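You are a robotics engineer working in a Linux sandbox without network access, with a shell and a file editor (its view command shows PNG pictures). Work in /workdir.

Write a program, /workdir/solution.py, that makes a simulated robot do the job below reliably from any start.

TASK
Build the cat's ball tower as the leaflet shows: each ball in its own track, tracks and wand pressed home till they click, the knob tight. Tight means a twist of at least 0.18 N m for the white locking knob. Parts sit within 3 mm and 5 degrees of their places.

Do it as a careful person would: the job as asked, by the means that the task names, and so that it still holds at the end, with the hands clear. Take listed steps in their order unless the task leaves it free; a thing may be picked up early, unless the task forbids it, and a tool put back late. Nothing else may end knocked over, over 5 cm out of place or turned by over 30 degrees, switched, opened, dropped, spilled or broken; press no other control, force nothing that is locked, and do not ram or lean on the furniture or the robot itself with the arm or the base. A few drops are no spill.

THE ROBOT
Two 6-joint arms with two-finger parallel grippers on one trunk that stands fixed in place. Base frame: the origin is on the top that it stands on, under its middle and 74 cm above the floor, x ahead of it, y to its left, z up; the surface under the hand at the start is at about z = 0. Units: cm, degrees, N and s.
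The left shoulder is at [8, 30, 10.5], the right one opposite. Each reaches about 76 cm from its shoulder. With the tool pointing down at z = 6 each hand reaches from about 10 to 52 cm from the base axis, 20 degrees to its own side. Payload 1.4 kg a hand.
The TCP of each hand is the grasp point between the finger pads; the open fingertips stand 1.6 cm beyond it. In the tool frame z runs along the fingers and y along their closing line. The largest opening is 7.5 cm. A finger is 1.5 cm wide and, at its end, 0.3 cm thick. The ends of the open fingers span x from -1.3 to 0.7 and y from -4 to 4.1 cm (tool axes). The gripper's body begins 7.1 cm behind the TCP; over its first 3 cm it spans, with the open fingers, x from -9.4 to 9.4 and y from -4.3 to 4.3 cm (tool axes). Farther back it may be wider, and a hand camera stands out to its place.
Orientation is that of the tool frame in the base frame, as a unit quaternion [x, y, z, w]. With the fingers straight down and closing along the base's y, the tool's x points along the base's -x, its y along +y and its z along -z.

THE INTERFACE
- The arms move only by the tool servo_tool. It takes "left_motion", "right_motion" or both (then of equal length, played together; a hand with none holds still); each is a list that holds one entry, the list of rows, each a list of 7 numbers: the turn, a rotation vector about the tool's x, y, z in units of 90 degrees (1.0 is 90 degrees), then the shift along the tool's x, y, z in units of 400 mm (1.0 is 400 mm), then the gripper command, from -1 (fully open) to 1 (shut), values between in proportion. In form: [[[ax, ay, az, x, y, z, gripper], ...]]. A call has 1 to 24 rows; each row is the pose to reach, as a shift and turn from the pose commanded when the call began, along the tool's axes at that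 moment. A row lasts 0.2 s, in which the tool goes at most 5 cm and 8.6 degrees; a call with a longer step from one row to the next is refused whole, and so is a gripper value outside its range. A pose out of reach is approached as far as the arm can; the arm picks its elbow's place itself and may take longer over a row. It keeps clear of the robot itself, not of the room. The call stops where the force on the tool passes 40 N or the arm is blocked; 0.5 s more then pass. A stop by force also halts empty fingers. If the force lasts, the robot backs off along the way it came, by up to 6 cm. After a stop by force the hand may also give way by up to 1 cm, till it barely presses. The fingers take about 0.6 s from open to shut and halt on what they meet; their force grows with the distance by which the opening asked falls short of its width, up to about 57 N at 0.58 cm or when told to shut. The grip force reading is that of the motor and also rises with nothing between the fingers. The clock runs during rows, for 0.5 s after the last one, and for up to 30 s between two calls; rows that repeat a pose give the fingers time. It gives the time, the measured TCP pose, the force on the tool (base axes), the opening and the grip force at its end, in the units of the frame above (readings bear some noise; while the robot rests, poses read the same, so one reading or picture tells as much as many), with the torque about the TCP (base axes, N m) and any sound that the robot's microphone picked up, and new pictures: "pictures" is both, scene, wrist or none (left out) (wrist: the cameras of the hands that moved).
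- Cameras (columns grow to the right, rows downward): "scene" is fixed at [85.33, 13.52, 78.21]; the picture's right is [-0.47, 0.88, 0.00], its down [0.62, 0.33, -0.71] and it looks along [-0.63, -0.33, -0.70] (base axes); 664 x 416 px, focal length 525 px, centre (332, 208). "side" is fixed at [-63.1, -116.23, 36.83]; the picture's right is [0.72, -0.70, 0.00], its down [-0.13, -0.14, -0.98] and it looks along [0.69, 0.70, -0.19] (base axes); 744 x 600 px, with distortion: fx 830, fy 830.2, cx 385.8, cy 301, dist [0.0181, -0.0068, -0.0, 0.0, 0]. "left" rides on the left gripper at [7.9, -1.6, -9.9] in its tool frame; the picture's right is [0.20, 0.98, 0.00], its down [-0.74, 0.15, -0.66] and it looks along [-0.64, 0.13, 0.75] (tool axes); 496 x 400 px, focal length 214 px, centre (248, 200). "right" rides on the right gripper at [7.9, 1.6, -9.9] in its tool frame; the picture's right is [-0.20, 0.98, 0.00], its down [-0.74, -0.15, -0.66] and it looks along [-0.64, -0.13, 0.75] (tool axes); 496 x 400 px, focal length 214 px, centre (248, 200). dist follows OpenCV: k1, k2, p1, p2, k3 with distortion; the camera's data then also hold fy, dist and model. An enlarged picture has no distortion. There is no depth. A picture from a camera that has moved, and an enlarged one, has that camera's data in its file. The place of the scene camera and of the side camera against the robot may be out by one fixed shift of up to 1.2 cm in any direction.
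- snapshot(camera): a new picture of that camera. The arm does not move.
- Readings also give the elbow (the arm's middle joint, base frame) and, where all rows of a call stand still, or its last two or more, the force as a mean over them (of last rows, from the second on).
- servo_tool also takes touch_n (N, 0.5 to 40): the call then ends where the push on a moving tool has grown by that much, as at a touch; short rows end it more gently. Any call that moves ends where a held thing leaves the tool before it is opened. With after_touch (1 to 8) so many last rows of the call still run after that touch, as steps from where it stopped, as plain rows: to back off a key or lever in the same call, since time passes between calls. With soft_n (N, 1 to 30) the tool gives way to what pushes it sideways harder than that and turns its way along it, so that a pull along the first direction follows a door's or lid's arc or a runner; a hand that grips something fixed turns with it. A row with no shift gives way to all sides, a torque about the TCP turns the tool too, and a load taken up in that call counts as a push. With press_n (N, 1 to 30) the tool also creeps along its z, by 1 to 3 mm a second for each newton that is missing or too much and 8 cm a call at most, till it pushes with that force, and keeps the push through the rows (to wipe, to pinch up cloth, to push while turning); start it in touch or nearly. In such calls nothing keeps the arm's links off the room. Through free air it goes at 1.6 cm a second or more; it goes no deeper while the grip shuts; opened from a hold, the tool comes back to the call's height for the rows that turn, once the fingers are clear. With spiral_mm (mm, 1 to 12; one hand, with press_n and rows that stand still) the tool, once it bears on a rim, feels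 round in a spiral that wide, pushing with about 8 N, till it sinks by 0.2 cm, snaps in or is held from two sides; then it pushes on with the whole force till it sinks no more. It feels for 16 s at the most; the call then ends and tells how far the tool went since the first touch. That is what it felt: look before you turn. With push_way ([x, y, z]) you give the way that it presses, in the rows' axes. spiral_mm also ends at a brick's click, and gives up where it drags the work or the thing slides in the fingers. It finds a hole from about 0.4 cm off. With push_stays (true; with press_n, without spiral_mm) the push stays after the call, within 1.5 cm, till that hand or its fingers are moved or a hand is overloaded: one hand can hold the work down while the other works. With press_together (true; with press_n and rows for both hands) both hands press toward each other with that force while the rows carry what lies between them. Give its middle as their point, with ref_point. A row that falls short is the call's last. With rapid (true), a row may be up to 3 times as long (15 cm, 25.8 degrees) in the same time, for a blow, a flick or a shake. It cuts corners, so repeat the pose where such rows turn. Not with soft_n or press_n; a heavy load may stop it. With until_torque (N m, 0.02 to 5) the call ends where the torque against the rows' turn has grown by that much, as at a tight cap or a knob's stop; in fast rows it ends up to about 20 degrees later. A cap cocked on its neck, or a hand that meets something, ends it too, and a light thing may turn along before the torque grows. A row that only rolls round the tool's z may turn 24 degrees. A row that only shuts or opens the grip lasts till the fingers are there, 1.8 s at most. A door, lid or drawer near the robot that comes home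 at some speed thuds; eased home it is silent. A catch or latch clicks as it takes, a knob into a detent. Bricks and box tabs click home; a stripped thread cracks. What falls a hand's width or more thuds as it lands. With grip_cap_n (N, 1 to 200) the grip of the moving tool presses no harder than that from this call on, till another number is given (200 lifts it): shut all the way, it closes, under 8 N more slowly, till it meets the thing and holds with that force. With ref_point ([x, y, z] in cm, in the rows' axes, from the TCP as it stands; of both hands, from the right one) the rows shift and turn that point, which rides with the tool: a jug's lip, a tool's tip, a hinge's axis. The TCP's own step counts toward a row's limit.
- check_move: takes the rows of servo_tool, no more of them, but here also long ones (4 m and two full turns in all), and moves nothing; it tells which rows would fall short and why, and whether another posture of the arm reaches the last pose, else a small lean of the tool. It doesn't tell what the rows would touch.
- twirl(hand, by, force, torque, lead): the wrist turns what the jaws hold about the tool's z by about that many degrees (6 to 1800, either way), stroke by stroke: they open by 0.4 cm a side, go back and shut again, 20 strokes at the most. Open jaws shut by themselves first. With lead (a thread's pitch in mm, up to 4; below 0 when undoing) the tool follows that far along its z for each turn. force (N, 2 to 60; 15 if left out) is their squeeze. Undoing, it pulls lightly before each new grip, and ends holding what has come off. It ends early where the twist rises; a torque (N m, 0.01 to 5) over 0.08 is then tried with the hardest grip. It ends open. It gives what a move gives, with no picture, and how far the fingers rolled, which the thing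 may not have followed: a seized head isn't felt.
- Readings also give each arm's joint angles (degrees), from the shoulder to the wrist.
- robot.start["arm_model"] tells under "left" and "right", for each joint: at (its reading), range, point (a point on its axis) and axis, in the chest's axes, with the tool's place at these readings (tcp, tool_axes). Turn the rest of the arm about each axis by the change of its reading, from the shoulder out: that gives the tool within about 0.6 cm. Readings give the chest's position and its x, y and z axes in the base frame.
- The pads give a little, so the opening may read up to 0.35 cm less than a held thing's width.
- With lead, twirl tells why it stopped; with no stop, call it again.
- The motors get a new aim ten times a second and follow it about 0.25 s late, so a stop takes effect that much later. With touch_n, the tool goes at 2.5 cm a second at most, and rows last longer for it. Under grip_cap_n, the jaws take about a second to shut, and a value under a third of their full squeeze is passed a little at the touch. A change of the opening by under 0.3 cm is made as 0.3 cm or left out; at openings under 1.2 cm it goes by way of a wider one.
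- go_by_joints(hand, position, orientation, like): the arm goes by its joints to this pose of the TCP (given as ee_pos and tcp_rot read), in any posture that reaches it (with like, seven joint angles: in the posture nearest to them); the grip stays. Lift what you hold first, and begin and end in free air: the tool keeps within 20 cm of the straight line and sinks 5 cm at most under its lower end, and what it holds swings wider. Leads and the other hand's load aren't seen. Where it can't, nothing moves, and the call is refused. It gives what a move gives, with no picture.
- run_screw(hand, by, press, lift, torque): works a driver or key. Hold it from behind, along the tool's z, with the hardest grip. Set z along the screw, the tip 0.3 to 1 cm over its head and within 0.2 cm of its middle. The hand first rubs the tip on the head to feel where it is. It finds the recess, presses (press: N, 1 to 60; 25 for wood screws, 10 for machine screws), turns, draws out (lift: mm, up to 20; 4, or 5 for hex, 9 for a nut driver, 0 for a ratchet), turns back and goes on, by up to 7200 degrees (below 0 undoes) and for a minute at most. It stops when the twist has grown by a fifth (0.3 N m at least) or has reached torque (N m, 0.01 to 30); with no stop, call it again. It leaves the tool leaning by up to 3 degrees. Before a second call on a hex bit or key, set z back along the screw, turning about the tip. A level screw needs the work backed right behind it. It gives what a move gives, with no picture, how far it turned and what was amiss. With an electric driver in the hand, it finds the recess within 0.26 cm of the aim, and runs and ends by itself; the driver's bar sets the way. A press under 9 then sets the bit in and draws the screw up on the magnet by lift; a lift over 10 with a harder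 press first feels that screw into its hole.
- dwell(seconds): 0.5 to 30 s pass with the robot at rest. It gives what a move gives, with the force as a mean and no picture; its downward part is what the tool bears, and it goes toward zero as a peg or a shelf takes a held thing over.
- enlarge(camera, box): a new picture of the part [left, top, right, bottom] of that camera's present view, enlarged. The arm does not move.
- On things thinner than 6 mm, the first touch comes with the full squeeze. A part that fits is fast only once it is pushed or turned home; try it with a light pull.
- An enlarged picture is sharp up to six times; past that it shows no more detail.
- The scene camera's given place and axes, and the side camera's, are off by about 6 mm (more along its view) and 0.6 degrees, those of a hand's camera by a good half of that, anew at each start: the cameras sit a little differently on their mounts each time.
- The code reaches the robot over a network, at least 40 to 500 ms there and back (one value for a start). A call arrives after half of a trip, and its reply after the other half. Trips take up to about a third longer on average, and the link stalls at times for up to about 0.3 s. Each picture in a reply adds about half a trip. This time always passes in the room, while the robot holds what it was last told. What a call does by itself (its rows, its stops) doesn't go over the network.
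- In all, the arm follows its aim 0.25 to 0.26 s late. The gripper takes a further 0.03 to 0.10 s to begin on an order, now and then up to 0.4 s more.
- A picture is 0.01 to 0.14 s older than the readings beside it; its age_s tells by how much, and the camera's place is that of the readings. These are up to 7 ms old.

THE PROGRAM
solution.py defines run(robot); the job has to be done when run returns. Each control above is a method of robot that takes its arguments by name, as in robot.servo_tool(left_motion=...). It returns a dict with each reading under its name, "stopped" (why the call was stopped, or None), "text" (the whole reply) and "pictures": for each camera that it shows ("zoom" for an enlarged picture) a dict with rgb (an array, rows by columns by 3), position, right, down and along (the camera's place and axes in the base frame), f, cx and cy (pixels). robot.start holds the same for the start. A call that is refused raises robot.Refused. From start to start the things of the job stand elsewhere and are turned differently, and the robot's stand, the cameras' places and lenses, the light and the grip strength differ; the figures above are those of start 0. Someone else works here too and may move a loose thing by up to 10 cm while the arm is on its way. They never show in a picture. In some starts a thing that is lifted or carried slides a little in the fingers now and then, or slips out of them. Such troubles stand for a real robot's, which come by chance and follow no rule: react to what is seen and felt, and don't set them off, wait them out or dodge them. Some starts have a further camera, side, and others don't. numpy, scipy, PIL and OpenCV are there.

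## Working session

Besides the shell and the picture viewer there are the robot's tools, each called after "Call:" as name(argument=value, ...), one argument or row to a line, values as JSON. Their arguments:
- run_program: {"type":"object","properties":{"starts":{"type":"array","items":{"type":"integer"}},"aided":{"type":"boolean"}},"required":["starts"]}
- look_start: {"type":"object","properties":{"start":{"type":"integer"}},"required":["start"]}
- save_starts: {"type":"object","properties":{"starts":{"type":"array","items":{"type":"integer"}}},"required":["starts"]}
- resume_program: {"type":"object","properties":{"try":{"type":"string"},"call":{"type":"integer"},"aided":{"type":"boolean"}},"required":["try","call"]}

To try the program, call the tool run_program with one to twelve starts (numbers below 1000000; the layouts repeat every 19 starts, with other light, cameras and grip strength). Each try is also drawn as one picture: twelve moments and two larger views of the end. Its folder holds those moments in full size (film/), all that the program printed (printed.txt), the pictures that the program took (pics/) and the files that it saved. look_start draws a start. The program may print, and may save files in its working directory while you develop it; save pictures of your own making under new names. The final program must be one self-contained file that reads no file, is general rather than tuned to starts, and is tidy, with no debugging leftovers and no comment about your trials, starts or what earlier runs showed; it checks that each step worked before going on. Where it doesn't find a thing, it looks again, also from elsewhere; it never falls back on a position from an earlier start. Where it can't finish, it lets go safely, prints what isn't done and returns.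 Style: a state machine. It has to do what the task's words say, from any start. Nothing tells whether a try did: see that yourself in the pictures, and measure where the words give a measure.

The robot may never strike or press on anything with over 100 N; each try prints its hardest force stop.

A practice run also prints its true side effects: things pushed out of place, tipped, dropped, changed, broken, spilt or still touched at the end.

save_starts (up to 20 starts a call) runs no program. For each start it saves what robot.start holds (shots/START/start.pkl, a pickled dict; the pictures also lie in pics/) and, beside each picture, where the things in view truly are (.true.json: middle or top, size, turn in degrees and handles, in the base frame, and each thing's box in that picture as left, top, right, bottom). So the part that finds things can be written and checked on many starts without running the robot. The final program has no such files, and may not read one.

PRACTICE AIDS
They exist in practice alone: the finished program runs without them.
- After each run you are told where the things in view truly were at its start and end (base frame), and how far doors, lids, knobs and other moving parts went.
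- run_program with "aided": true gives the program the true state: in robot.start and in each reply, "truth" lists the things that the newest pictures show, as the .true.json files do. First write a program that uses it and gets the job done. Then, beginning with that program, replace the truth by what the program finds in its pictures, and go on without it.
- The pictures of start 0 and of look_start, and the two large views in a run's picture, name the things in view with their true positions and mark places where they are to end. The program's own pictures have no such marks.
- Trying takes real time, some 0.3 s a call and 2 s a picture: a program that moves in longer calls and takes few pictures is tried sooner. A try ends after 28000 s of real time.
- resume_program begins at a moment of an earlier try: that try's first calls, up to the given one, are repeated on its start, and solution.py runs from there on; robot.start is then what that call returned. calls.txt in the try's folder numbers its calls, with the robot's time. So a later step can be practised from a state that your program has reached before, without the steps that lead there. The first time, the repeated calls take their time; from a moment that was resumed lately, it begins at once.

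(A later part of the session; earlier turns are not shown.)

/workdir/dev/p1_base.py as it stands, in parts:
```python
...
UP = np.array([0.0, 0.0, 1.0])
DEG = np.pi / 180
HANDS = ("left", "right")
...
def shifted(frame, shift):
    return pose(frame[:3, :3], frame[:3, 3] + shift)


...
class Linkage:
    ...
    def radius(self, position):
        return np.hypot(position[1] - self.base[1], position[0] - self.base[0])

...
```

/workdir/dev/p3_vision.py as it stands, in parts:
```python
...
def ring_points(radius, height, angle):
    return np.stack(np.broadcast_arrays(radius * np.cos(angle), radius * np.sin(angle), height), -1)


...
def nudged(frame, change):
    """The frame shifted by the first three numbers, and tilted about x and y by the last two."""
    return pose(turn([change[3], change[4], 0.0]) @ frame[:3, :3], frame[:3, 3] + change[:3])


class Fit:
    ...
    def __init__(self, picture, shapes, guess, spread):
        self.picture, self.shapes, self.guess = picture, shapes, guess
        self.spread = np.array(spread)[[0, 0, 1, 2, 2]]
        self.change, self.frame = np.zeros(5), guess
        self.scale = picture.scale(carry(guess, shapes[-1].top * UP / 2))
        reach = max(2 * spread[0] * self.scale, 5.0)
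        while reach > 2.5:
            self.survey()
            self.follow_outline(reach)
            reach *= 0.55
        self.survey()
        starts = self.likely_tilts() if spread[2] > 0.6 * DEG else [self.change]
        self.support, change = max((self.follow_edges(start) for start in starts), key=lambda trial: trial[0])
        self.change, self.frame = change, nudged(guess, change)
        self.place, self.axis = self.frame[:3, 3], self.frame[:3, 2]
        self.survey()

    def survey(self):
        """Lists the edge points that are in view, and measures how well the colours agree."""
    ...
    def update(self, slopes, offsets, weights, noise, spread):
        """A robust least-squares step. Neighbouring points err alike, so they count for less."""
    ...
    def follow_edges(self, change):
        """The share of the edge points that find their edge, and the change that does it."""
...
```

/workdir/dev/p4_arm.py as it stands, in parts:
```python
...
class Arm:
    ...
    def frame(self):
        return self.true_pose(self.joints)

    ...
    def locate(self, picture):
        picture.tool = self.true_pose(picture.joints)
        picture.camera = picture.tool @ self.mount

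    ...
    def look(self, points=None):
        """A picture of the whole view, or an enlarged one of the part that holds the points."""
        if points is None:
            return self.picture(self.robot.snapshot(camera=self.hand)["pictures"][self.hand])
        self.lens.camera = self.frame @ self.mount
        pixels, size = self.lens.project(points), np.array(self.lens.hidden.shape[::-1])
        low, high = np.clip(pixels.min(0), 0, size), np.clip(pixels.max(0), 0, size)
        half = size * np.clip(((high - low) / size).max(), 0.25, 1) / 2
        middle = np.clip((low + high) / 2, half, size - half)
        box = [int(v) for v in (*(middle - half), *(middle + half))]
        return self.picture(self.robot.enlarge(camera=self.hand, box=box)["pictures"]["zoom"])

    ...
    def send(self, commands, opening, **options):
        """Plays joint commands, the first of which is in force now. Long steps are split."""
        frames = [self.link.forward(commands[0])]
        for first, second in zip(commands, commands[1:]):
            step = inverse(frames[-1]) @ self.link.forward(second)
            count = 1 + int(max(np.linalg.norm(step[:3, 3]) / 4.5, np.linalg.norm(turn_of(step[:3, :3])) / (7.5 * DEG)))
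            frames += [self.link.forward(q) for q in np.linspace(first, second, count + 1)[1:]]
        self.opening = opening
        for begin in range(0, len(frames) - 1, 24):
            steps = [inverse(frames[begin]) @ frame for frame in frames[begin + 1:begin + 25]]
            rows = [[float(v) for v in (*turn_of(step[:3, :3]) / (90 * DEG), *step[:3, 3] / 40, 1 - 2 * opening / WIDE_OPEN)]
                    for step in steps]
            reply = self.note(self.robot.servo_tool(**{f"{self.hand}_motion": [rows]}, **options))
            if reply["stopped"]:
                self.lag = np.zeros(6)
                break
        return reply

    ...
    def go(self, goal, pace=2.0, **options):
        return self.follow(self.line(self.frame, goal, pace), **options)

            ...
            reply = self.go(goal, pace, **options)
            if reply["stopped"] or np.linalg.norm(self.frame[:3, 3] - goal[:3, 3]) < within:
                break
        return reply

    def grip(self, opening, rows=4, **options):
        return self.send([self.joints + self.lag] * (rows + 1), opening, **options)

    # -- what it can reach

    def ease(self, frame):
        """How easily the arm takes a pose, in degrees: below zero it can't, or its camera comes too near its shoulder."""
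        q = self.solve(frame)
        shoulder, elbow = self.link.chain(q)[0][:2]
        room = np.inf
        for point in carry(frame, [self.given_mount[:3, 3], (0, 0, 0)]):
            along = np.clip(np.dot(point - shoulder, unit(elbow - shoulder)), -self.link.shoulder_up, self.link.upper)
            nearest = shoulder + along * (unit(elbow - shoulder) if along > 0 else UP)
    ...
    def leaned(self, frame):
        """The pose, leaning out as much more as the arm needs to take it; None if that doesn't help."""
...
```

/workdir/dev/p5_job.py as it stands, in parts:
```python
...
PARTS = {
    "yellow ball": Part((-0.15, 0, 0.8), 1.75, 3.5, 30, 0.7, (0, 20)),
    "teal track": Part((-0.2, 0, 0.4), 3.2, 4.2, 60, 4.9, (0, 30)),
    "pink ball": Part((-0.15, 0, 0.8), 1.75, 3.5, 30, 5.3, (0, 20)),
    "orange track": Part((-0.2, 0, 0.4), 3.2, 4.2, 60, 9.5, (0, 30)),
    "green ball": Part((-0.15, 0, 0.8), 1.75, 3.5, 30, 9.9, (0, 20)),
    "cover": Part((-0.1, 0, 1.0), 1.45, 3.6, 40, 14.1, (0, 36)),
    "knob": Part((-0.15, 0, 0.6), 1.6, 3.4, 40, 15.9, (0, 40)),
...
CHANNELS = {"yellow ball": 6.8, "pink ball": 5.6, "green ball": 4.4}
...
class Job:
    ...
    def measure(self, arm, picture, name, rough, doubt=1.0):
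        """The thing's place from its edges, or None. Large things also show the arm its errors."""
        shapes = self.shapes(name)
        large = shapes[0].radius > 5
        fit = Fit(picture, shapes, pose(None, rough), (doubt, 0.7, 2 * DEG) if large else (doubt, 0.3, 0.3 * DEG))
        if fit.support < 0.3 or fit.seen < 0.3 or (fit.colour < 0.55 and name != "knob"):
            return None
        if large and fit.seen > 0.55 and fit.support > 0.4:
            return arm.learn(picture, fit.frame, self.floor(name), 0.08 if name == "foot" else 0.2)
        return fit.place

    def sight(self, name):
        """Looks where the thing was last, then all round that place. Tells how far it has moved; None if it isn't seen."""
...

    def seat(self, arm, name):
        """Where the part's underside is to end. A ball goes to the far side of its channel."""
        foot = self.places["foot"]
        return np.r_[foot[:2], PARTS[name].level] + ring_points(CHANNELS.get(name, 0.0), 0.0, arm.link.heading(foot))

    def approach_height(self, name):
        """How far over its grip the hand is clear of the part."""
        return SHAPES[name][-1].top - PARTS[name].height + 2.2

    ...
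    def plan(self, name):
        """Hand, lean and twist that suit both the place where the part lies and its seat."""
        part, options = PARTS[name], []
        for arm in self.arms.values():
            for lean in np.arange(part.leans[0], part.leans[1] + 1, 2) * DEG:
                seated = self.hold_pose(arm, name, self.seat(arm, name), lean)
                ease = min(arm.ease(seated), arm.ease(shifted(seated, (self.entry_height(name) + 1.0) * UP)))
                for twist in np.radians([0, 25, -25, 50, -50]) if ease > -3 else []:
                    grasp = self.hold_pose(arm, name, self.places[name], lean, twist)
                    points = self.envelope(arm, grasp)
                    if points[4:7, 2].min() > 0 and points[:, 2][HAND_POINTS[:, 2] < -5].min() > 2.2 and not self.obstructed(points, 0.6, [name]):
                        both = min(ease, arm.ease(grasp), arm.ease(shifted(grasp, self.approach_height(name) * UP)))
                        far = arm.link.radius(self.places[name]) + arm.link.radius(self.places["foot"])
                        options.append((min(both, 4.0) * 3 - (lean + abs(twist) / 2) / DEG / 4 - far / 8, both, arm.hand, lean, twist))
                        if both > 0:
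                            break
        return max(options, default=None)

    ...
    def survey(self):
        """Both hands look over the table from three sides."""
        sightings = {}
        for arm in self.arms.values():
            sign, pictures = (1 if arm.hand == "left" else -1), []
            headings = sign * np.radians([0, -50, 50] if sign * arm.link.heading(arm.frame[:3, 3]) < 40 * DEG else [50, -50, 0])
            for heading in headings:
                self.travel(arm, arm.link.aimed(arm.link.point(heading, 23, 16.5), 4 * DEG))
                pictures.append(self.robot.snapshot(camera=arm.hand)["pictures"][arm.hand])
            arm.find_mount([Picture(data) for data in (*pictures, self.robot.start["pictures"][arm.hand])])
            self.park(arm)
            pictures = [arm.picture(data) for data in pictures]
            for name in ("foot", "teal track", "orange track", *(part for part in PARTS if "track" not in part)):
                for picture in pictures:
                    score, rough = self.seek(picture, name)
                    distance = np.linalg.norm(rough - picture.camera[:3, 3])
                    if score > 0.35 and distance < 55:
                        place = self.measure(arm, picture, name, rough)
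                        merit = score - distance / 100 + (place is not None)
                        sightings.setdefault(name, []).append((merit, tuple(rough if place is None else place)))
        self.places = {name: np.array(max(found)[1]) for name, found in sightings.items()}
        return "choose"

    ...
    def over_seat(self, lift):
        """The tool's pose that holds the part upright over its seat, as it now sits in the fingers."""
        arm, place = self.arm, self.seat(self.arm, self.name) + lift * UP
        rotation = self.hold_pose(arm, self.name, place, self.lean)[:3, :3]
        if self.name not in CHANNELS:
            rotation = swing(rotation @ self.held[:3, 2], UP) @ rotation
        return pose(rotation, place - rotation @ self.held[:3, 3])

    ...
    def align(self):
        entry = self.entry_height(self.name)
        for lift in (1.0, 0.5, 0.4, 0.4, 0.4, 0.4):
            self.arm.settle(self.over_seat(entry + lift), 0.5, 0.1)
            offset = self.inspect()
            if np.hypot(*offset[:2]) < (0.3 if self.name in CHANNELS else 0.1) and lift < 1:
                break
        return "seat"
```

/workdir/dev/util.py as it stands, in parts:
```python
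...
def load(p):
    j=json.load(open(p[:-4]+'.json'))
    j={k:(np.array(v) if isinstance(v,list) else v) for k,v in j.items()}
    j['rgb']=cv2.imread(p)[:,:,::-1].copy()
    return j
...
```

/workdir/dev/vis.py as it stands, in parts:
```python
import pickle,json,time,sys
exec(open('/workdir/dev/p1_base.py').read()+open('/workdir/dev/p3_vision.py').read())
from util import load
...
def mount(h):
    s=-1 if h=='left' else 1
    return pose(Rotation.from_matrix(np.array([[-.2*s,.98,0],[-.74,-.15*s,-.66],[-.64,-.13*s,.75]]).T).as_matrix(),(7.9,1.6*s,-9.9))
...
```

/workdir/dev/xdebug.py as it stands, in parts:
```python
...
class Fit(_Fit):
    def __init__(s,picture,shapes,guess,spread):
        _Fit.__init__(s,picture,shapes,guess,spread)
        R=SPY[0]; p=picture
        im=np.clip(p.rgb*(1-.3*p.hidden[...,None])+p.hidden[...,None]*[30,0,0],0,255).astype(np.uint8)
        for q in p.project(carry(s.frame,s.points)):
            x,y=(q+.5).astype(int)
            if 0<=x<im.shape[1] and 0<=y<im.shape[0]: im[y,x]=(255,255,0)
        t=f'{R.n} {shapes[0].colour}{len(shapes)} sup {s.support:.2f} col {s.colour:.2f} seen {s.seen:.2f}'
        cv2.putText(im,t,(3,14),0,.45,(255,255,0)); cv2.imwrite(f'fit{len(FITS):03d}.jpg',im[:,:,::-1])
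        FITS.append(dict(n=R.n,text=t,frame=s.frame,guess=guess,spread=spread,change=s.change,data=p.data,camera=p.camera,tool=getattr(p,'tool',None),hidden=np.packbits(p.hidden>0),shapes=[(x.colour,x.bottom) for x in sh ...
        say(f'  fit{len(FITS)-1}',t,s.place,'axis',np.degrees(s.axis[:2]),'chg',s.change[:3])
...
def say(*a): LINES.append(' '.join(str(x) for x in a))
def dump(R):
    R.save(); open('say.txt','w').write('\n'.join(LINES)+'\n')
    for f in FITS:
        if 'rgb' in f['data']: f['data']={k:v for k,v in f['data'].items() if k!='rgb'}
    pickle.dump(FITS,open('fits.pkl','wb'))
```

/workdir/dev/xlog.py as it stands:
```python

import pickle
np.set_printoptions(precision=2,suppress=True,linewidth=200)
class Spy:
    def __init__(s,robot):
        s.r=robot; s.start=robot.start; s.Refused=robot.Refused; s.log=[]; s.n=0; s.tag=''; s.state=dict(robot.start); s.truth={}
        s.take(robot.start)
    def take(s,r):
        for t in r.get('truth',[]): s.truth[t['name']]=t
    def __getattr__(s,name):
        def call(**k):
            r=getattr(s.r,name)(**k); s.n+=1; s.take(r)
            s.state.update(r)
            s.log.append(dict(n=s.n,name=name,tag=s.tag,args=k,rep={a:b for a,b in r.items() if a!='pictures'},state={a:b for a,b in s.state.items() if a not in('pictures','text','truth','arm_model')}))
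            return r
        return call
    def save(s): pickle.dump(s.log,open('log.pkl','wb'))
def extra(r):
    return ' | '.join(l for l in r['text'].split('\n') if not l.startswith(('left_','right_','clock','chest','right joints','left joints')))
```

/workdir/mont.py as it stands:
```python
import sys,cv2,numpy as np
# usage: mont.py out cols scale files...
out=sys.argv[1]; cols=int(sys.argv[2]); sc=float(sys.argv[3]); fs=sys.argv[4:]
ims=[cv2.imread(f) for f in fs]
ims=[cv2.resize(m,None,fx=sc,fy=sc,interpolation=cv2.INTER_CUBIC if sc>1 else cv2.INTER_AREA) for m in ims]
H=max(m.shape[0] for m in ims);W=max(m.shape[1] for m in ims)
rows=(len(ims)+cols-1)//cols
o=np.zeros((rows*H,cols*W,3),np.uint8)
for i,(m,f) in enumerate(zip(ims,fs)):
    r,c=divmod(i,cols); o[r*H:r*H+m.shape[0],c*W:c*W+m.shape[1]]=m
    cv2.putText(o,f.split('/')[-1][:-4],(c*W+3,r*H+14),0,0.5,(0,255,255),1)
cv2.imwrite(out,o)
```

```bash
cd /workdir; cut -c1-230 runs/008_start9/say.txt | sed 's/  */ /g'
```

```text
 fit0 7 purple1 sup 0.55 col 1.00 seen 0.62 [24.23 18.22 -0.18] axis [-0.43 -0.24] chg [-0.49 -0.21 -0.18]
 fit1 7 purple1 sup 0.55 col 1.00 seen 0.93 [24.91 17.48 -0.09] axis [-1.28 0.14] chg [ 0.19 0.03 -0.09]
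 fit2 7 teal1 sup 0.55 col 0.99 seen 1.00 [25.66 43.44 0.32] axis [ 1.14 -0.59] chg [ 0.66 0.14 -0.08]
 fit3 7 teal1 sup 0.57 col 1.00 seen 0.91 [25.34 43.22 0.16] axis [ 0.26 -0.57] chg [ 0.34 -0.08 -0.24]
 fit4 7 orange1 sup 0.63 col 0.92 seen 0.51 [29.63 -8.59 1.2 ] axis [3.28 2.88] chg [-0.59 0.19 0.8 ]
 fit5 7 yellow1 sup 0.90 col 0.86 seen 1.00 [ 17.83 -16.13 0.57] axis [ 0. -0.] chg [ 0.11 -0.85 0.17]
 fit6 7 pink1 sup 0.93 col 0.91 seen 1.00 [ 18.73 -23.96 0.63] axis [ 0. -0.] chg [ 0.03 -1.09 0.23]
 fit7 7 green1 sup 0.82 col 0.97 seen 1.00 [16.91 -8.4 0.22] axis [-0. 0.] chg [-0.04 0.47 -0.18]
 fit8 7 blue1 sup 0.70 col 1.00 seen 1.00 [39.36 51.93 0.06] axis [0.28 0.23] chg [ 0.16 0.55 -0.34]
 fit9 7 blue1 sup 0.69 col 0.84 seen 0.59 [39.05 51.28 0.88] axis [-0.71 0.03] chg [ 0.43 -0.67 0.48]
 fit10 7 white1 sup 0.19 col 0.76 seen 0.67 [28.52 34.01 0.51] axis [ 0. -0.02] chg [0.69 0.16 0.11]
 fit11 14 purple1 sup 0.59 col 0.89 seen 0.29 [24.79 19.17 1.51] axis [-1.46 -4.76] chg [ 2.04 -1.23 1.51]
 fit12 14 orange1 sup 0.60 col 0.98 seen 0.86 [32.46 -9.19 0.82] axis [-2.55 -0.07] chg [ 0.1 -0.4 0.42]
 fit13 14 orange1 sup 0.64 col 0.97 seen 0.90 [31.15 -7.92 1.09] axis [-1.48 -2.69] chg [-0.5 0.15 0.69]
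 fit14 14 yellow1 sup 0.93 col 0.78 seen 1.00 [ 16.47 -15.77 0.24] axis [ 0. -0.] chg [ 0.3 -0.1 -0.16]
 fit15 14 pink1 sup 0.98 col 0.69 seen 0.70 [ 17.44 -23.61 0.45] axis [0. 0.] chg [0.49 0.03 0.05]
 fit16 14 green1 sup 0.79 col 0.96 seen 1.00 [15.54 -7.87 -0.07] axis [0. 0.] chg [ 0.15 0.22 -0.47]
 fit17 14 white1 sup 0.64 col 0.81 seen 1.00 [ 28.04 -22.65 0.47] axis [-0.03 -0.02] chg [ 0.02 -0.03 0.07]
 fit18 14 white1 sup 0.27 col 0.89 seen 1.00 [ 27.22 -22.9 0.64] axis [ 0.03 -0.01] chg [ 1.28 -0.46 0.24]
 fit19 14 red2 sup 0.59 col 0.72 seen 1.00 [ 34.98 -21.65 0.69] axis [0.06 0.07] chg [ 0.18 -0.19 -0.01]
{'foot': array([24.69, 17.38, -0.08]), 'teal track': array([25.34, 43.04, 0.24]), 'orange track': array([29.97, -8.1 , 0.32]), 'yellow ball': array([ 16.47, -15.77, 0.24]), 'pink ball': array([ 17.44, -23.61, 0.45]), 'green 
left mount [ 0.68 -0.05 -0.37] [ 0.04 -0.04 -0.04 0.63 -0.71 0.03 -0.07 -0.02 -0.01 0.01 0.35 -0.08 -0.11 -0.04] 0.1832687824575465
right mount [ 0.38 0.19 -0.09] [ 0.13 0.52 0.51 2.12 1.11 -0.13 0.5 0.43 -0.16 -0. -1.4 -0.95 0. 0.5 ] 0.10021240813236854
14 yellow ball choose
plan (np.float64(1.3111753989568928), np.float64(5.791772959273256), 'left', np.float64(0.13962634015954636), np.float64(0.0))
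14 yellow ball approach
 fit20 18 yellow1 sup 0.79 col 0.89 seen 1.00 [ 18.64 -16.06 0.79] axis [0. 0.] chg [0.28 0.15 0.39]
 fit21 22 yellow1 sup 0.85 col 0.95 seen 1.00 [ 18.43 -16.08 0.92] axis [-0. 0.] chg [0.04 0.43 0.52]
 fit22 26 yellow1 sup 0.84 col 0.96 seen 1.00 [ 18.48 -16.16 0.91] axis [-0. 0.] chg [-0.09 0.17 0.51]
26 yellow ball grasp
31 yellow ball carry
 fit23 34 purple1 sup 0.64 col 0.99 seen 0.58 [24.38 17.75 0.21] axis [0.42 0.09] chg [-0.32 0.37 0.29]
34 yellow ball align
 fit24 38 purple1 sup 0.65 col 0.99 seen 0.62 [24.55 17.59 0.07] axis [-0.09 0.02] chg [-0.01 -0.08 0.04]
 fit25 41 purple1 sup 0.64 col 0.99 seen 0.61 [24.53 17.58 -0.05] axis [ 0.13 -0.03] chg [-0.04 0. -0.08]
 fit26 42 purple1 sup 0.64 col 0.99 seen 0.61 [24.52 17.58 -0.02] axis [ 0.07 -0.03] chg [-0.01 -0. 0. ]
aligned [ 0.12 -0.05 1.77] [('yellow', [30.2, 14.2, 4.7], 4), ('foot', [24.4, 17.8, 3.0], 0)]
43 low [0.02 0.04 0.41] [ 0.3 -0.51] F [0.2 0.9 2.9] M [0.0, 0.12, -0.05] gap 3.36 [('yellow', [30.1, 14.2, 3.3], 4)]
44 open [-0.01 0.02 0.37] [ 0.41 -0.54] F [-0.1 0.4 2.8] M [0.03, 0.06, -0.06] gap 4.35 [('yellow', [30.1, 14.2, 2.5], 4)]
 fit27 46 purple1 sup 0.59 col 0.95 seen 0.66 [24.58 17.6 0.09] axis [-0.25 0.17] chg [ 0.09 -0.94 0.09]
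after 0.04892656083579672 [('yellow', [30.1, 14.2, 2.5], 4), ('foot', [24.4, 17.8, 3.0], 0)]
46 teal track choose
plan (np.float64(6.296909937180213), np.float64(11.929426838546464), 'left', np.float64(0.0), np.float64(0.0))
46 teal track approach
 fit28 48 teal1 sup 0.64 col 1.00 seen 0.97 [25.6 42.96 0.6 ] axis [ 0.03 -0.37] chg [0.56 0.22 0.2 ]
 fit29 51 teal1 sup 0.64 col 1.00 seen 0.93 [25.52 43.03 0.49] axis [ 0.31 -0.3 ] chg [0.26 0.41 0.09]
 fit30 53 teal1 sup 0.63 col 0.99 seen 0.84 [25.51 43. 0.44] axis [0.21 0.01] chg [-0.55 -0.55 0.04]
53 teal track grasp
55 teal track carry
 fit31 57 teal1 sup 0.67 col 0.95 seen 0.75 [24.59 17.26 8.59] axis [ 0.4 -0.13] chg [0.03 0.06 0.05]
 fit32 57 purple1 sup 0.54 col 0.90 seen 0.19 [24.24 17.39 0.07] axis [ 0.02 -0.03] chg [-0.32 -0.22 0.02]
57 teal track align
 fit33 61 teal1 sup 0.68 col 0.95 seen 0.75 [24.29 17.28 6.88] axis [-0.03 0.22] chg [-0. -0. -0.01]
 fit34 61 purple1 sup 0.50 col 0.89 seen 0.20 [24.17 17.49 0.1 ] axis [ 0.08 -0.04] chg [-0.07 0.1 0.03]
 fit35 65 teal1 sup 0.67 col 0.95 seen 0.75 [24.21 17.47 6.39] axis [0.01 0.1 ] chg [0. 0. 0.01]
 fit36 65 purple1 sup 0.53 col 0.89 seen 0.19 [24.33 17.51 0.07] axis [0.04 0.01] chg [ 0.16 0.02 -0.03]
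 fit37 67 teal1 sup 0.67 col 0.95 seen 0.75 [24.33 17.42 6.25] axis [0.03 0.1 ] chg [ 0. 0. -0.]
 fit38 67 purple1 sup 0.52 col 0.89 seen 0.20 [24.34 17.53 0.02] axis [0.05 0.01] chg [ 0.01 0.03 -0.05]
 fit39 69 teal1 sup 0.67 col 0.96 seen 0.75 [24.46 17.52 6.28] axis [-0.02 0.15] chg [-0. -0. -0.]
 fit40 69 purple1 sup 0.51 col 0.87 seen 0.20 [24.35 17.52 0.03] axis [ 0.07 -0. ] chg [ 0.01 -0.02 0.01]
 fit41 71 teal1 sup 0.66 col 0.95 seen 0.75 [24.43 17.37 6.32] axis [-0.12 0.24] chg [ 0. -0. 0.]
 fit42 71 purple1 sup 0.50 col 0.87 seen 0.20 [24.26 17.39 0.07] axis [ 0.07 -0.05] chg [-0.08 -0.13 0.04]
 fit43 73 teal1 sup 0.67 col 0.95 seen 0.75 [24.38 17.27 6.27] axis [-0.08 0.14] chg [ 0. -0. -0.]
 fit44 73 purple1 sup 0.50 col 0.88 seen 0.20 [24.27 17.41 0.05] axis [ 0.06 -0.05] chg [ 0.01 0.02 -0.02]
 fit45 74 teal1 sup 0.67 col 0.95 seen 0.75 [24.39 17.26 6.27] axis [-0.08 0.15] chg [-0. 0. -0.]
 fit46 74 purple1 sup 0.51 col 0.88 seen 0.20 [24.27 17.41 0.04] axis [ 0.07 -0.05] chg [ 0.01 -0. -0.01]
aligned [ 0.11 -0.15 1.37] [('teal', [24.4, 17.5, 9.1], 1), ('foot', [24.4, 17.8, 3.0], 0)]
75 down 1.0 [0.02 0.01 1.13] [ 0.01 -0. ] F [ 2. -1.1 1.9] M [0.03, 0.09, -0.08] gap 4.09 [('teal', [24.4, 17.6, 8.9], 1), ('foot', [24.4, 17.8, 3.0], 0)]
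76 down 0.7 [0.04 0.02 0.85] [-0.1 0.03] F [-0.3 -1.1 2.8] M [0.02, 0.11, 0.04] gap 4.09 [('teal', [24.4, 17.6, 8.6], 1), ('foot', [24.4, 17.8, 3.0], 0)]
77 down 0.4 [0.07 0.13 0.45] [-0.27 -0.16] F [ 0.8 -1.2 2.6] M [0.02, 0.1, 0.05] gap 4.09 [('teal', [24.4, 17.7, 8.2], 1), ('foot', [24.4, 17.8, 3.0], 0)]
78 down 0.1 [-0.04 0.05 0.15] [-0.16 -0.19] F [2.1 0.3 3.4] M [0.02, 0.15, 0.04] gap 4.09 [('teal', [24.4, 17.7, 7.9], 1), ('foot', [24.4, 17.8, 3.0], 0)]
80 down -0.2 [-0.01 0.11 0.05] [ 0.01 -0. ] F [ 1. -1.8 9.5] M [-0.03, 0.3, 0.13] gap 4.09 [('teal', [24.4, 17.7, 7.8], 1), ('foot', [24.4, 17.8, 3.0], 0)]
82 down -0.5 [-0.06 -0.01 -0.02] [-0.09 0.03] F [ 2.6 0.1 16.5] M [-0.06, 0.21, 0.02] gap 4.09 [('teal', [24.4, 17.7, 7.8], 1), ('foot', [24.4, 17.8, 3.0], 0)]
84 down -0.8 [-0. 0.11 -0.19] [-0.14 0.29] F [ 3.4 -0.6 23.8] M [-0.21, 0.45, -0.1] gap 4.09 [('teal', [24.4, 17.7, 7.7], 0), ('foot', [24.4, 17.8, 3.0], 0)]
86 open [ 0.04 0.16 -0.04] [-0.33 0.47] F [ 0. 1. -0.8] M [0.03, -0.03, -0.01] gap 5.68 [('teal', [24.4, 17.8, 7.7], 0)]
 fit47 88 purple2 sup 0.63 col 0.94 seen 0.54 [24.12 17.47 -0.02] axis [1. 0.28] chg [-0.71 -0.49 -0.02]
after 0.17113646450453077 [('teal', [24.4, 17.8, 7.7], 0), ('foot', [24.4, 17.8, 3.0], 0)]
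88 pink ball choose
plan (np.float64(-65.09231518878784), np.float64(-16.828763836927685), 'left', np.float64(0.3490658503988659), np.float64(0.0))
88 pink ball approach
 fit48 91 pink1 sup 0.83 col 0.87 seen 1.00 [ 19.77 -24.18 0.3 ] axis [ 0. -0.] chg [ 0.45 -0.51 -0.1 ]
 fit49 95 pink1 sup 0.86 col 0.93 seen 1.00 [ 19.9 -24.07 0.37] axis [ 0. -0.] chg [ 0.38 -0.81 -0.03]
 fit50 99 pink1 sup 0.74 col 0.98 seen 1.00 [ 19.93 -24.06 0.18] axis [-0. 0.01] chg [-0.89 1.82 -0.22]
99 pink ball grasp
102 pink ball carry
 fit51 105 purple2 sup 0.70 col 1.00 seen 0.34 [24.54 17.58 -0.08] axis [0.2 0.26] chg [ 0.43 0.12 -0.06]
105 pink ball align
 fit52 109 purple2 sup 0.67 col 1.00 seen 0.31 [24.62 17.63 -0.05] axis [0.15 0.11] chg [0.08 0.05 0.03]
 fit53 113 purple2 sup 0.68 col 1.00 seen 0.30 [24.64 17.72 -0.06] axis [ 0.11 -0.03] chg [ 0.01 0.08 -0.02]
 fit54 114 purple2 sup 0.67 col 1.00 seen 0.30 [24.64 17.71 -0.06] axis [ 0.11 -0.02] chg [ 0. -0.01 0. ]
aligned [ 0.09 -0.15 1.68] [('pink', [29.4, 14.6, 9.2], 1), ('foot', [24.4, 17.8, 3.0], 0)]
115 low [-0.22 0.08 0.41] [ 1.21 -0.75] F [-1. -1.7 4.1] M [0.02, 0.13, 0.1] gap 3.36 [('pink', [29.2, 14.8, 8.0], 2)]
116 open [-0.21 0.09 0.3 ] [ 1.39 -0.95] F [-1.7 -0.7 2.1] M [-0.01, 0.09, 0.04] gap 4.37 [('pink', [29.2, 14.8, 7.1], 2)]
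 fit55 118 purple2 sup 0.66 col 0.96 seen 0.32 [24.65 17.71 -0.02] axis [-0.05 -0.05] chg [ 0.31 0.3 -0.02]
after 0.007488283797465315 [('pink', [29.2, 14.8, 7.1], 2), ('foot', [24.4, 17.8, 3.0], 0)]
118 orange track choose
plan (np.float64(1.5584347549936286), np.float64(3.9923312399912927), 'left', np.float64(0.13962634015954636), np.float64(0.0))
118 orange track approach
 fit56 120 orange1 sup 0.59 col 0.96 seen 1.00 [31.16 -9.3 0.23] axis [0.48 0.07] chg [ 0.32 -0.63 -0.17]
 fit57 124 orange1 sup 0.58 col 0.97 seen 1.00 [31.31 -9.12 0.35] axis [0.42 0.32] chg [ 0.67 -0.02 -0.05]
 fit58 128 orange1 sup 0.53 col 0.95 seen 0.87 [31.41 -9.11 0.47] axis [0.35 0.49] chg [ 0.64 -0.19 0.07]
128 orange track grasp
131 orange track carry
 fit59 133 orange1 sup 0.57 col 0.96 seen 0.78 [24.63 17.71 13.27] axis [-0.48 0.76] chg [-0.07 0.11 -0.01]
 fit60 133 purple2 sup 0.60 col 0.86 seen 0.20 [24.29 17.72 0.02] axis [ 0.12 -0.33] chg [-0.35 0.01 0.04]
133 orange track align
 fit61 136 orange1 sup 0.58 col 0.97 seen 0.78 [24.41 17.71 11.5 ] axis [-0.27 -0.25] chg [-0.01 0. 0.02]
 fit62 136 purple2 sup 0.58 col 0.84 seen 0.20 [24.27 17.68 -0.02] axis [ 0.18 -0.46] chg [-0.02 -0.04 -0.04]
 fit63 138 orange1 sup 0.58 col 0.97 seen 0.78 [24.32 17.73 10.96] axis [ 0.23 -0.09] chg [-0.01 0. 0.01]
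 fit64 138 purple2 sup 0.58 col 0.83 seen 0.21 [24.27 17.67 -0.01] axis [ 0.29 -0.38] chg [-0.01 -0.01 0.01]
 fit65 139 orange1 sup 0.58 col 0.97 seen 0.78 [24.32 17.73 10.96] axis [ 0.23 -0.09] chg [-0. 0. 0.]
 fit66 139 purple2 sup 0.58 col 0.82 seen 0.21 [24.27 17.67 -0.01] axis [ 0.29 -0.41] chg [0. 0. 0.]
aligned [0.05 0.06 1.46] [('orange', [24.4, 17.9, 14.7], 1), ('foot', [24.4, 17.8, 3.0], 0)]
140 down 1.0 [-0.05 -0.05 0.93] [ 0.19 -0.15] F [ 5.6 -1.3 2.8] M [0.08, 0.06, -0.04] gap 4.07 [('orange', [24.5, 17.8, 14.1], 1), ('foot', [24.4, 17.8, 3.0], 0)]
141 down 0.7 [ 0.01 -0.01 0.75] [-0.21 0.11] F [ 4.1 -2.5 3. ] M [0.1, 0.05, -0.04] gap 4.07 [('orange', [24.4, 17.8, 14.0], 1), ('foot', [24.4, 17.8, 3.0], 0)]
142 down 0.4 [ 0.05 -0.02 0.46] [-0.1 0.08] F [ 0.1 -0.2 3.6] M [0.13, 0.03, -0.04] gap 4.07 [('orange', [24.5, 17.8, 13.7], 1), ('foot', [24.4, 17.8, 3.0], 0)]
143 down 0.1 [-0.02 -0.02 0.14] [0.01 0.05] F [ 0.4 -0.7 4.2] M [0.17, 0.11, -0.02] gap 4.07 [('orange', [24.4, 17.8, 13.4], 1), ('foot', [24.4, 17.8, 3.0], 0)]
145 down -0.2 [-0.01 0.01 0.08] [-0.06 0.19] F [ 3. -2.1 12.2] M [0.4, 0.07, -0.03] gap 4.07 [('orange', [24.4, 17.8, 13.3], 1), ('foot', [24.4, 17.8, 3.0], 0)]
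147 down -0.5 [-0.03 -0.05 -0. ] [-0.84 0.41] F [ 2.9 -0.5 17.8] M [0.27, 0.23, -0.07] gap 4.07 [('orange', [24.4, 17.9, 13.3], 1), ('foot', [24.4, 17.8, 3.0], 0)]
149 down -0.8 [ 0.03 -0.09 -0.16] [-1.14 0.99] F [-0.6 -2.2 23.4] M [0.58, 0.02, -0.01] gap 4.07 [('orange', [24.4, 17.8, 13.2], 0), ('foot', [24.4, 17.8, 3.0], 0)]
151 open [ 0.02 -0.28 -0.33] [-1.04 1.32] F [ 1.8 1.7 -1.5] M [-0.07, 0.03, 0.01] gap 5.13 stops so far: 1, the hardest at 40 N | stopped in row 1 (left hand): the force on the tool passed its limit at 40 N (the readings are fro
 fit67 153 purple3 sup 0.58 col 0.92 seen 0.45 [24.41 17.85 0.01] axis [-0.04 -0.57] chg [0.7 0.03 0.01]
after 0.22627244201348312 [('orange', [24.4, 17.8, 13.2], 0), ('foot', [24.4, 17.8, 3.0], 0)]
153 green ball choose
plan (np.float64(4.361355590016012), np.float64(5.995666222701031), 'left', np.float64(0.0), np.float64(0.0))
153 green ball approach
 fit68 155 green1 sup 0.75 col 0.96 seen 1.00 [17.52 -8.26 0.1 ] axis [ 0. -0.] chg [ 0.09 0.05 -0.3 ]
 fit69 158 green1 sup 0.77 col 0.96 seen 1.00 [17.45 -8.27 0.07] axis [ 0. -0.] chg [-0.01 -0.15 -0.33]
 fit70 160 green1 sup 0.81 col 0.91 seen 1.00 [17.39 -8.16 0.24] axis [-0. 0.] chg [-0.01 -0.02 -0.16]
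160 green ball grasp
163 green ball carry
 fit71 166 purple3 sup 0.51 col 0.97 seen 0.25 [24.22 17.85 0.03] axis [ 0.3 -0.3] chg [-0.18 0. 0.02]
```

```bash
cd /workdir; head -26 runs/008_start7/say.txt | cut -c1-200 | sed 's/  */ /g'; P=runs/008_start7/pics; Q=runs/008_start9/pics; python mont.py pics/m.png 3 1 $(ls $P/*right.png | sed -n 2,4p) $(ls $Q/*right.png | sed -n 2,4p)
```

```text
 fit0 7 teal1 sup 0.60 col 0.92 seen 0.80 [24.18 1.92 0.17] axis [-0.15 -0.35] chg [ 0.03 0.27 -0.23]
 fit1 7 orange1 sup 0.23 col 0.84 seen 0.32 [21.59 55.77 0.63] axis [-0.96 -0.28] chg [-2.18 0.77 0.23]
 fit2 7 orange1 sup 0.28 col 0.65 seen 0.86 [10.79 64.51 1.46] axis [-1.48 1.82] chg [ 2.08 -0.52 1.06]
 fit3 7 blue1 sup 0.76 col 0.96 seen 1.00 [33.1 15.23 0. ] axis [ 0.39 -1.43] chg [ 0.25 -0.33 -0.4 ]
 fit4 7 blue1 sup 0.81 col 0.91 seen 0.90 [33.41 14.9 0.63] axis [-0.91 0.18] chg [ 0.56 -0.08 0.23]
 fit5 7 white1 sup 0.16 col 0.54 seen 1.00 [31.01 19.14 0.45] axis [ 0. -0.02] chg [ 0.91 -1.11 0.05]
 fit6 7 white1 sup 0.23 col 0.64 seen 1.00 [28.74 19.01 0.36] axis [-0.01 0.04] chg [-0.04 -0.11 -0.04]
 fit7 14 purple1 sup 0.58 col 0.99 seen 0.86 [ 28.69 -26.61 -0.03] axis [-3.21 1.25] chg [-0.94 0.19 -0.03]
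 fit8 14 purple1 sup 0.55 col 0.99 seen 0.82 [ 28.47 -24.4 0.39] axis [-3.96 -1.23] chg [-0.18 -0.55 0.39]
 fit9 14 teal1 sup 0.62 col 0.98 seen 0.60 [24.54 2.97 0.97] axis [-1.69 -0.9 ] chg [-0.46 -0.38 0.57]
 fit10 14 orange1 sup 0.57 col 0.97 seen 1.00 [ 32.74 -50.46 0.8 ] axis [-0.63 1.1 ] chg [0.37 0.61 0.4 ]
 fit11 14 orange1 sup 0.56 col 0.95 seen 0.66 [ 33.19 -52.45 0.91] axis [-1.62 4.62] chg [-0.61 0.05 0.51]
 fit12 14 yellow1 sup 0.89 col 1.00 seen 0.87 [ 20.14 -58.04 0.56] axis [-0. 0.] chg [-0.11 0.21 0.16]
 fit13 14 green1 sup 0.80 col 0.95 seen 1.00 [ 18.63 -47.31 0.27] axis [-0. -0.] chg [-0.06 0.05 -0.13]
 fit14 14 green1 sup 0.86 col 0.99 seen 1.00 [ 20.03 -50.03 0.01] axis [ 0. -0.] chg [ 0.17 -0.14 -0.39]
 fit15 14 blue1 sup 0.72 col 0.99 seen 0.39 [30.71 14.26 0.18] axis [0.32 1.67] chg [-0.98 0.43 -0.22]
 fit16 14 white1 sup 0.70 col 0.67 seen 1.00 [ 29.59 -66.34 0.64] axis [-0.01 0.02] chg [-0.13 0.3 0.24]
 fit17 14 red2 sup 0.66 col 0.89 seen 0.96 [ 36.91 -62.23 0.88] axis [0.14 0.04] chg [ 0.37 -0.89 0.18]
 fit18 14 red2 sup 0.69 col 0.81 seen 1.00 [ 39.86 -66.99 0.79] axis [0.1 0.08] chg [ 0.39 -0.59 0.09]
{'teal track': array([23.81, 3.22, 0.36]), 'orange track': array([ 32.29, -50.5 , 0.45]), 'cover': array([32.85, 14.71, 0.39]), 'knob': array([ 29.59, -66.34, 0.64]), 'foot': array([ 26.78, -25
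left mount [ 0.08 -0.29 -0.11] [-0.07 0.06 0.06 0.13 -1.32 0.03 0.03 0.05 -0.02 -0.01 0.1 -0.76 -0.49 0.25] -0.009152553846797414
right mount [-0.24 -0.19 0.12] [-0.23 0.4 0.37 2.46 2.12 0.22 0.31 0.34 -0.15 -0. -0.61 -0.24 0.65 0.6 ] 0.14823510623512237
14 yellow ball choose
plan (np.float64(5.429123238488532), np.float64(23.494687803629244), 'right', np.float64(0.0), np.float64(0.0))
14 yellow ball approach
 fit19 16 yellow1 sup 0.91 col 0.99 seen 0.77 [ 19.82 -55.43 0.38] axis [-0. 0.] chg [-0.07 0.72 -0.02]
```

View /workdir/pics/m.png

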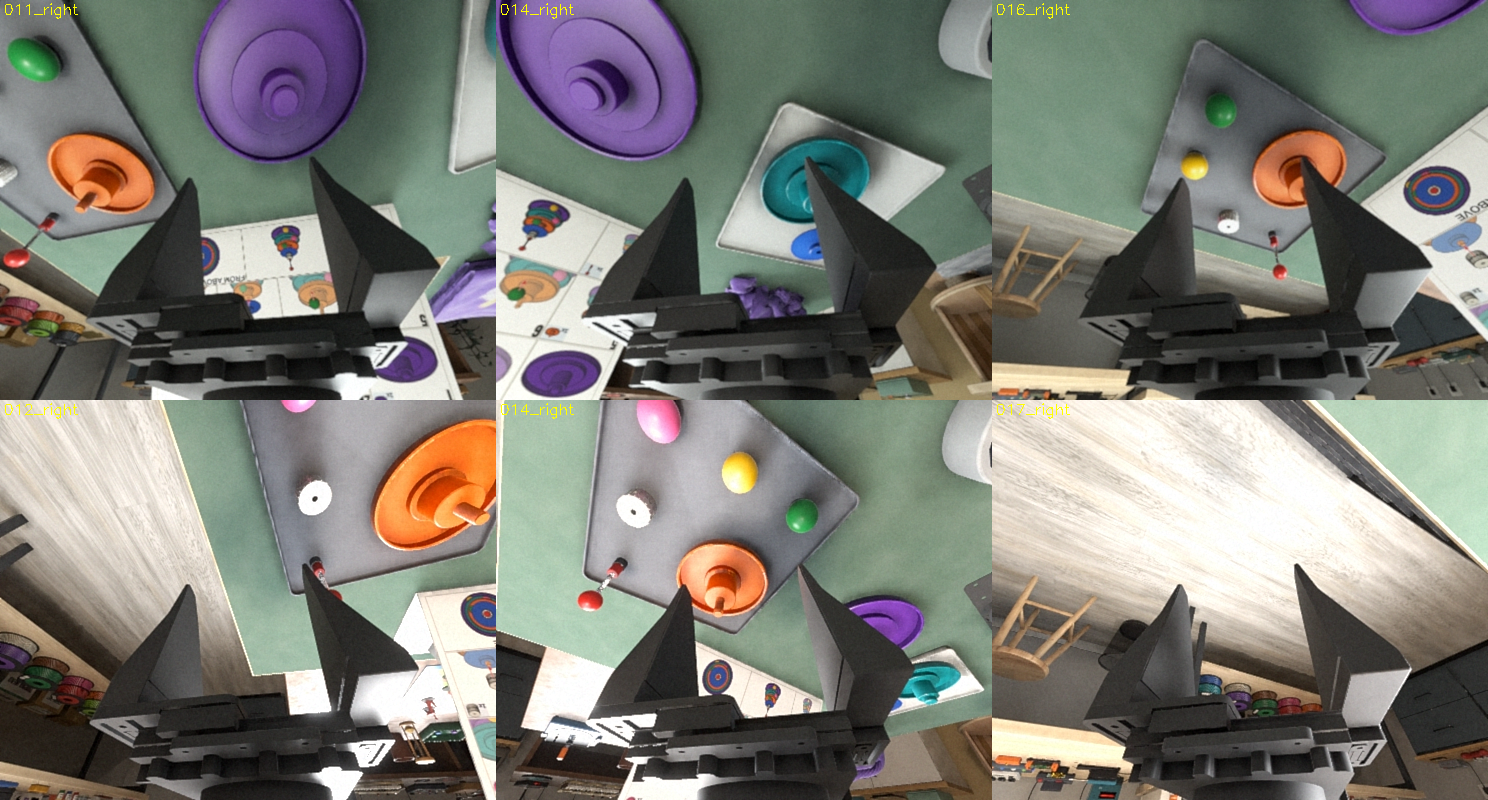

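```bash
cd /workdir/dev; tail -3 ../runs/008_start9/calls.txt | cut -c1-200; python - <<'E'
s=open('p5_job.py').read()
s=s.replace('''            headings = sign * np.radians([0, -50, 50] if sign * arm.link.heading(arm.frame[:3, 3]) < 40 * DEG else [50, -50, 0])
            for heading in headings:
''','''            for heading in sign * np.radians([-56, -28, 0, 28, 56]):
''')
s=s.replace('''                for picture in pictures:
                    score, rough''','''                for picture in pictures:
                    arm.locate(picture)
                    score, rough''')
s=s.replace("if fit.support < 0.3 or fit.seen < 0.3 or (fit.colour < 0.55 and name != \"knob\"):","if fit.support < 0.4 or fit.doubt > 0.2 or (fit.colour < 0.55 and name != \"knob\"):")
s=s.replace("if large and fit.seen > 0.55 and fit.support > 0.4:","if large and fit.tilt_doubt < 0.45 * DEG:")
s=s.replace("(0, 20)),","(0, 36)),")
s=s.replace('''    def seat(self, arm, name):
        """Where the part's underside is to end. A ball goes to the far side of its channel."""
        foot = self.places["foot"]
        return np.r_[foot[:2], PARTS[name].level] + ring_points(CHANNELS.get(name, 0.0), 0.0, arm.link.heading(foot))
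''','''    def seat(self, arm, name):
        """Where the part's underside is to end. A ball goes to the near side of its channel if there is room for the hand."""
        foot = self.places["foot"]
        side = np.pi if arm.link.radius(foot) > 27 else 0.0
        return np.r_[foot[:2], PARTS[name].level] + ring_points(CHANNELS.get(name, 0.0), 0.0, arm.link.heading(foot) + side)
''')
s=s.replace("if points[4:7, 2].min() > 0 and points","if points")
s=s.replace("if np.hypot(*offset[:2]) < (0.3 if self.name in CHANNELS else 0.1) and lift < 1:","if np.hypot(*offset[:2]) < (0.3 if self.name in CHANNELS else 0.12) and lift < 1:")
open('p5_job.py','w').write(s)
s=open('p3_vision.py').read()
s=s.replace('''        self.support, change = max((self.follow_edges(start) for start in starts), key=lambda trial: trial[0])
        self.change, self.frame = change, nudged(guess, change)
''','''        self.support = self.follow_edges(max(map(self.follow_edges, starts), key=lambda trial: trial[0])[1])[0]
        doubts = np.sqrt(np.diag(np.linalg.inv(self.certainty)))
        self.doubt, self.tilt_doubt = doubts[:2].max(), doubts[3:].max()
''')
open('p3_vision.py','w').write(s)
s=open('p4_arm.py').read()
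s=s.replace('''    # -- what it can reach
''','''    def press(self, force, rows=8, **options):
        """Pushes straight down."""
        return self.grip(self.opening, rows, press_n=force, push_way=[float(v) for v in -self.frame[2, :3]], **options)

    # -- what it can reach
''')
s=s.replace('''            if reply["stopped"]:
                self.lag = np.zeros(6)
                break
''','''            if reply["stopped"] or "press_n" in options:
                self.lag = np.zeros(6)
            if reply["stopped"]:
                break
''')
open('p4_arm.py','w').write(s)
s=open('xdebug.py').read()
s=s.replace("seen {s.seen:.2f}'","seen {s.seen:.2f} sd {s.doubt:.2f} {s.tilt_doubt/DEG:.2f}'")
s+='''
CHECK={}
def checkpoint(J,R,state):
    def flat(o,skip): return {k:v for k,v in vars(o).items() if k not in skip}
    CHECK[R.n]=pickle.dumps(dict(state=state,job=flat(J,('robot','arms','arm')),hand=J.arm.hand,truth=R.truth,arms={h:flat(a,('robot','link','lens')) for h,a in J.arms.items()},
        start={**{k:v for k,v in R.first.items() if k!='pictures'},'pictures':{h:{**R.first['pictures'][h],'rgb':None} for h in HANDS}}))
    pickle.dump(CHECK,open('check.pkl','wb'))
def restore(R):
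    import base64
    c=pickle.loads(base64.b64decode(RESUME)); now=R.start
    for h in HANDS: c['start']['pictures'][h]['rgb']=np.zeros((400,496,3),np.uint8)
    R.start=R.first=c['start']; J=Job(R); vars(J).update(c['job']); J.arm=J.arms[c['hand']]; R.truth=c['truth']; R.n=RESUME_N
    for h in HANDS: vars(J.arms[h]).update(c['arms'][h])
    return J,c['state']
'''
open('xdebug.py','w').write(s)
s=open('xlog.py').read()
s=s.replace("s.start=robot.start;","s.first=s.start=robot.start;")
open('xlog.py','w').write(s)
E
cat > mk.sh <<'E'
cd /workdir/dev; cat p1_base.py p3_vision.py p4_arm.py p5_job.py xlog.py xdebug.py > ../solution.py
if [ -n "$2" ]; then python -c "
import pickle,base64
print('RESUME=',base64.b64encode(pickle.load(open('../runs/$2/check.pkl','rb'))[$3]));print('RESUME_N=$3')" >> ../solution.py; else echo "RESUME=None" >> ../solution.py; fi
cat $1 >> ../solution.py; python -m py_compile ../solution.py
E
cat > xcommon.py <<'E'

def run(robot):
    global R,J
    R=Spy(robot); SPY[0]=R
    try:
        J=restore(R)[0] if RESUME else Job(R)
        main()
    finally: dump(R)
def T(n): return [t for k,t in R.truth.items() if n in k][0]
def tr(*ns): return [(n,T(n)['centre'],T(n)['tilt'],T(n)['yaw']) for n in ns]
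def show(tag,r,*ns):
    a=J.arm; P=a.frame@J.held if J.held is not None else a.frame
    say(R.n,tag,P[:3,3]-J.seat(a,J.name),np.degrees(P[:2,2]),'F',a.force,'M',r[a.hand+'_moment'],'gap',a.gap,extra(r),tr(*ns))
def to_seat(n):
    s='choose'
    while s!='seat':
        say(R.n,n,s); R.tag=s; checkpoint(J,R,s)
        s={'choose':J.choose,'approach':J.approach,'grasp':J.grasp,'carry':J.carry_over,'align':J.align}[s]()
        if s=='approach': say('plan',J.arm.hand,J.lean/DEG,J.twist/DEG,J.plan(n)[1])
    R.tag='seat'; say(R.n,n,'seat'); checkpoint(J,R,s)
def simple(n):
    to_seat(n); a=J.arm; k=n.split()[0]
    if n in CHANNELS:
        show('low',a.go(J.over_seat(.4),.5),k); show('open',a.grip(4.3),k)
    else:
        a.heard=[]; show('down',a.go(J.over_seat(.05),.3),k,'foot')
        for f in (12,18,24,30) if 'track' in n else (3,):
            show(f'press {f}',a.press(f),k,'foot')
            if a.heard: break
        show('open',a.grip(PARTS[n].width+1.5),k)
    J.held=None; J.built.append(n)
    a.go(a.leaned(shifted(a.frame,(J.approach_height(n)+1)*UP)),1); say('after',J.sight('foot'),tr(k,'foot'))
E
cat > x4.py <<'E'
def main():
    J.survey(); say(J.places)
    for h,a in J.arms.items(): say(h,'mount',a.mount[:3,3]-a.given_mount[:3,3],np.degrees(a.errors[:14]),a.errors[14])
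    for n in list(PARTS)[:6]: simple(n)
    to_seat('knob')
E
cat xcommon.py x4.py > x.py; sh mk.sh x.py
```

```text
164 267.7 s servo_tool
165 269.4 s servo_tool
166 269.7 s enlarge
```

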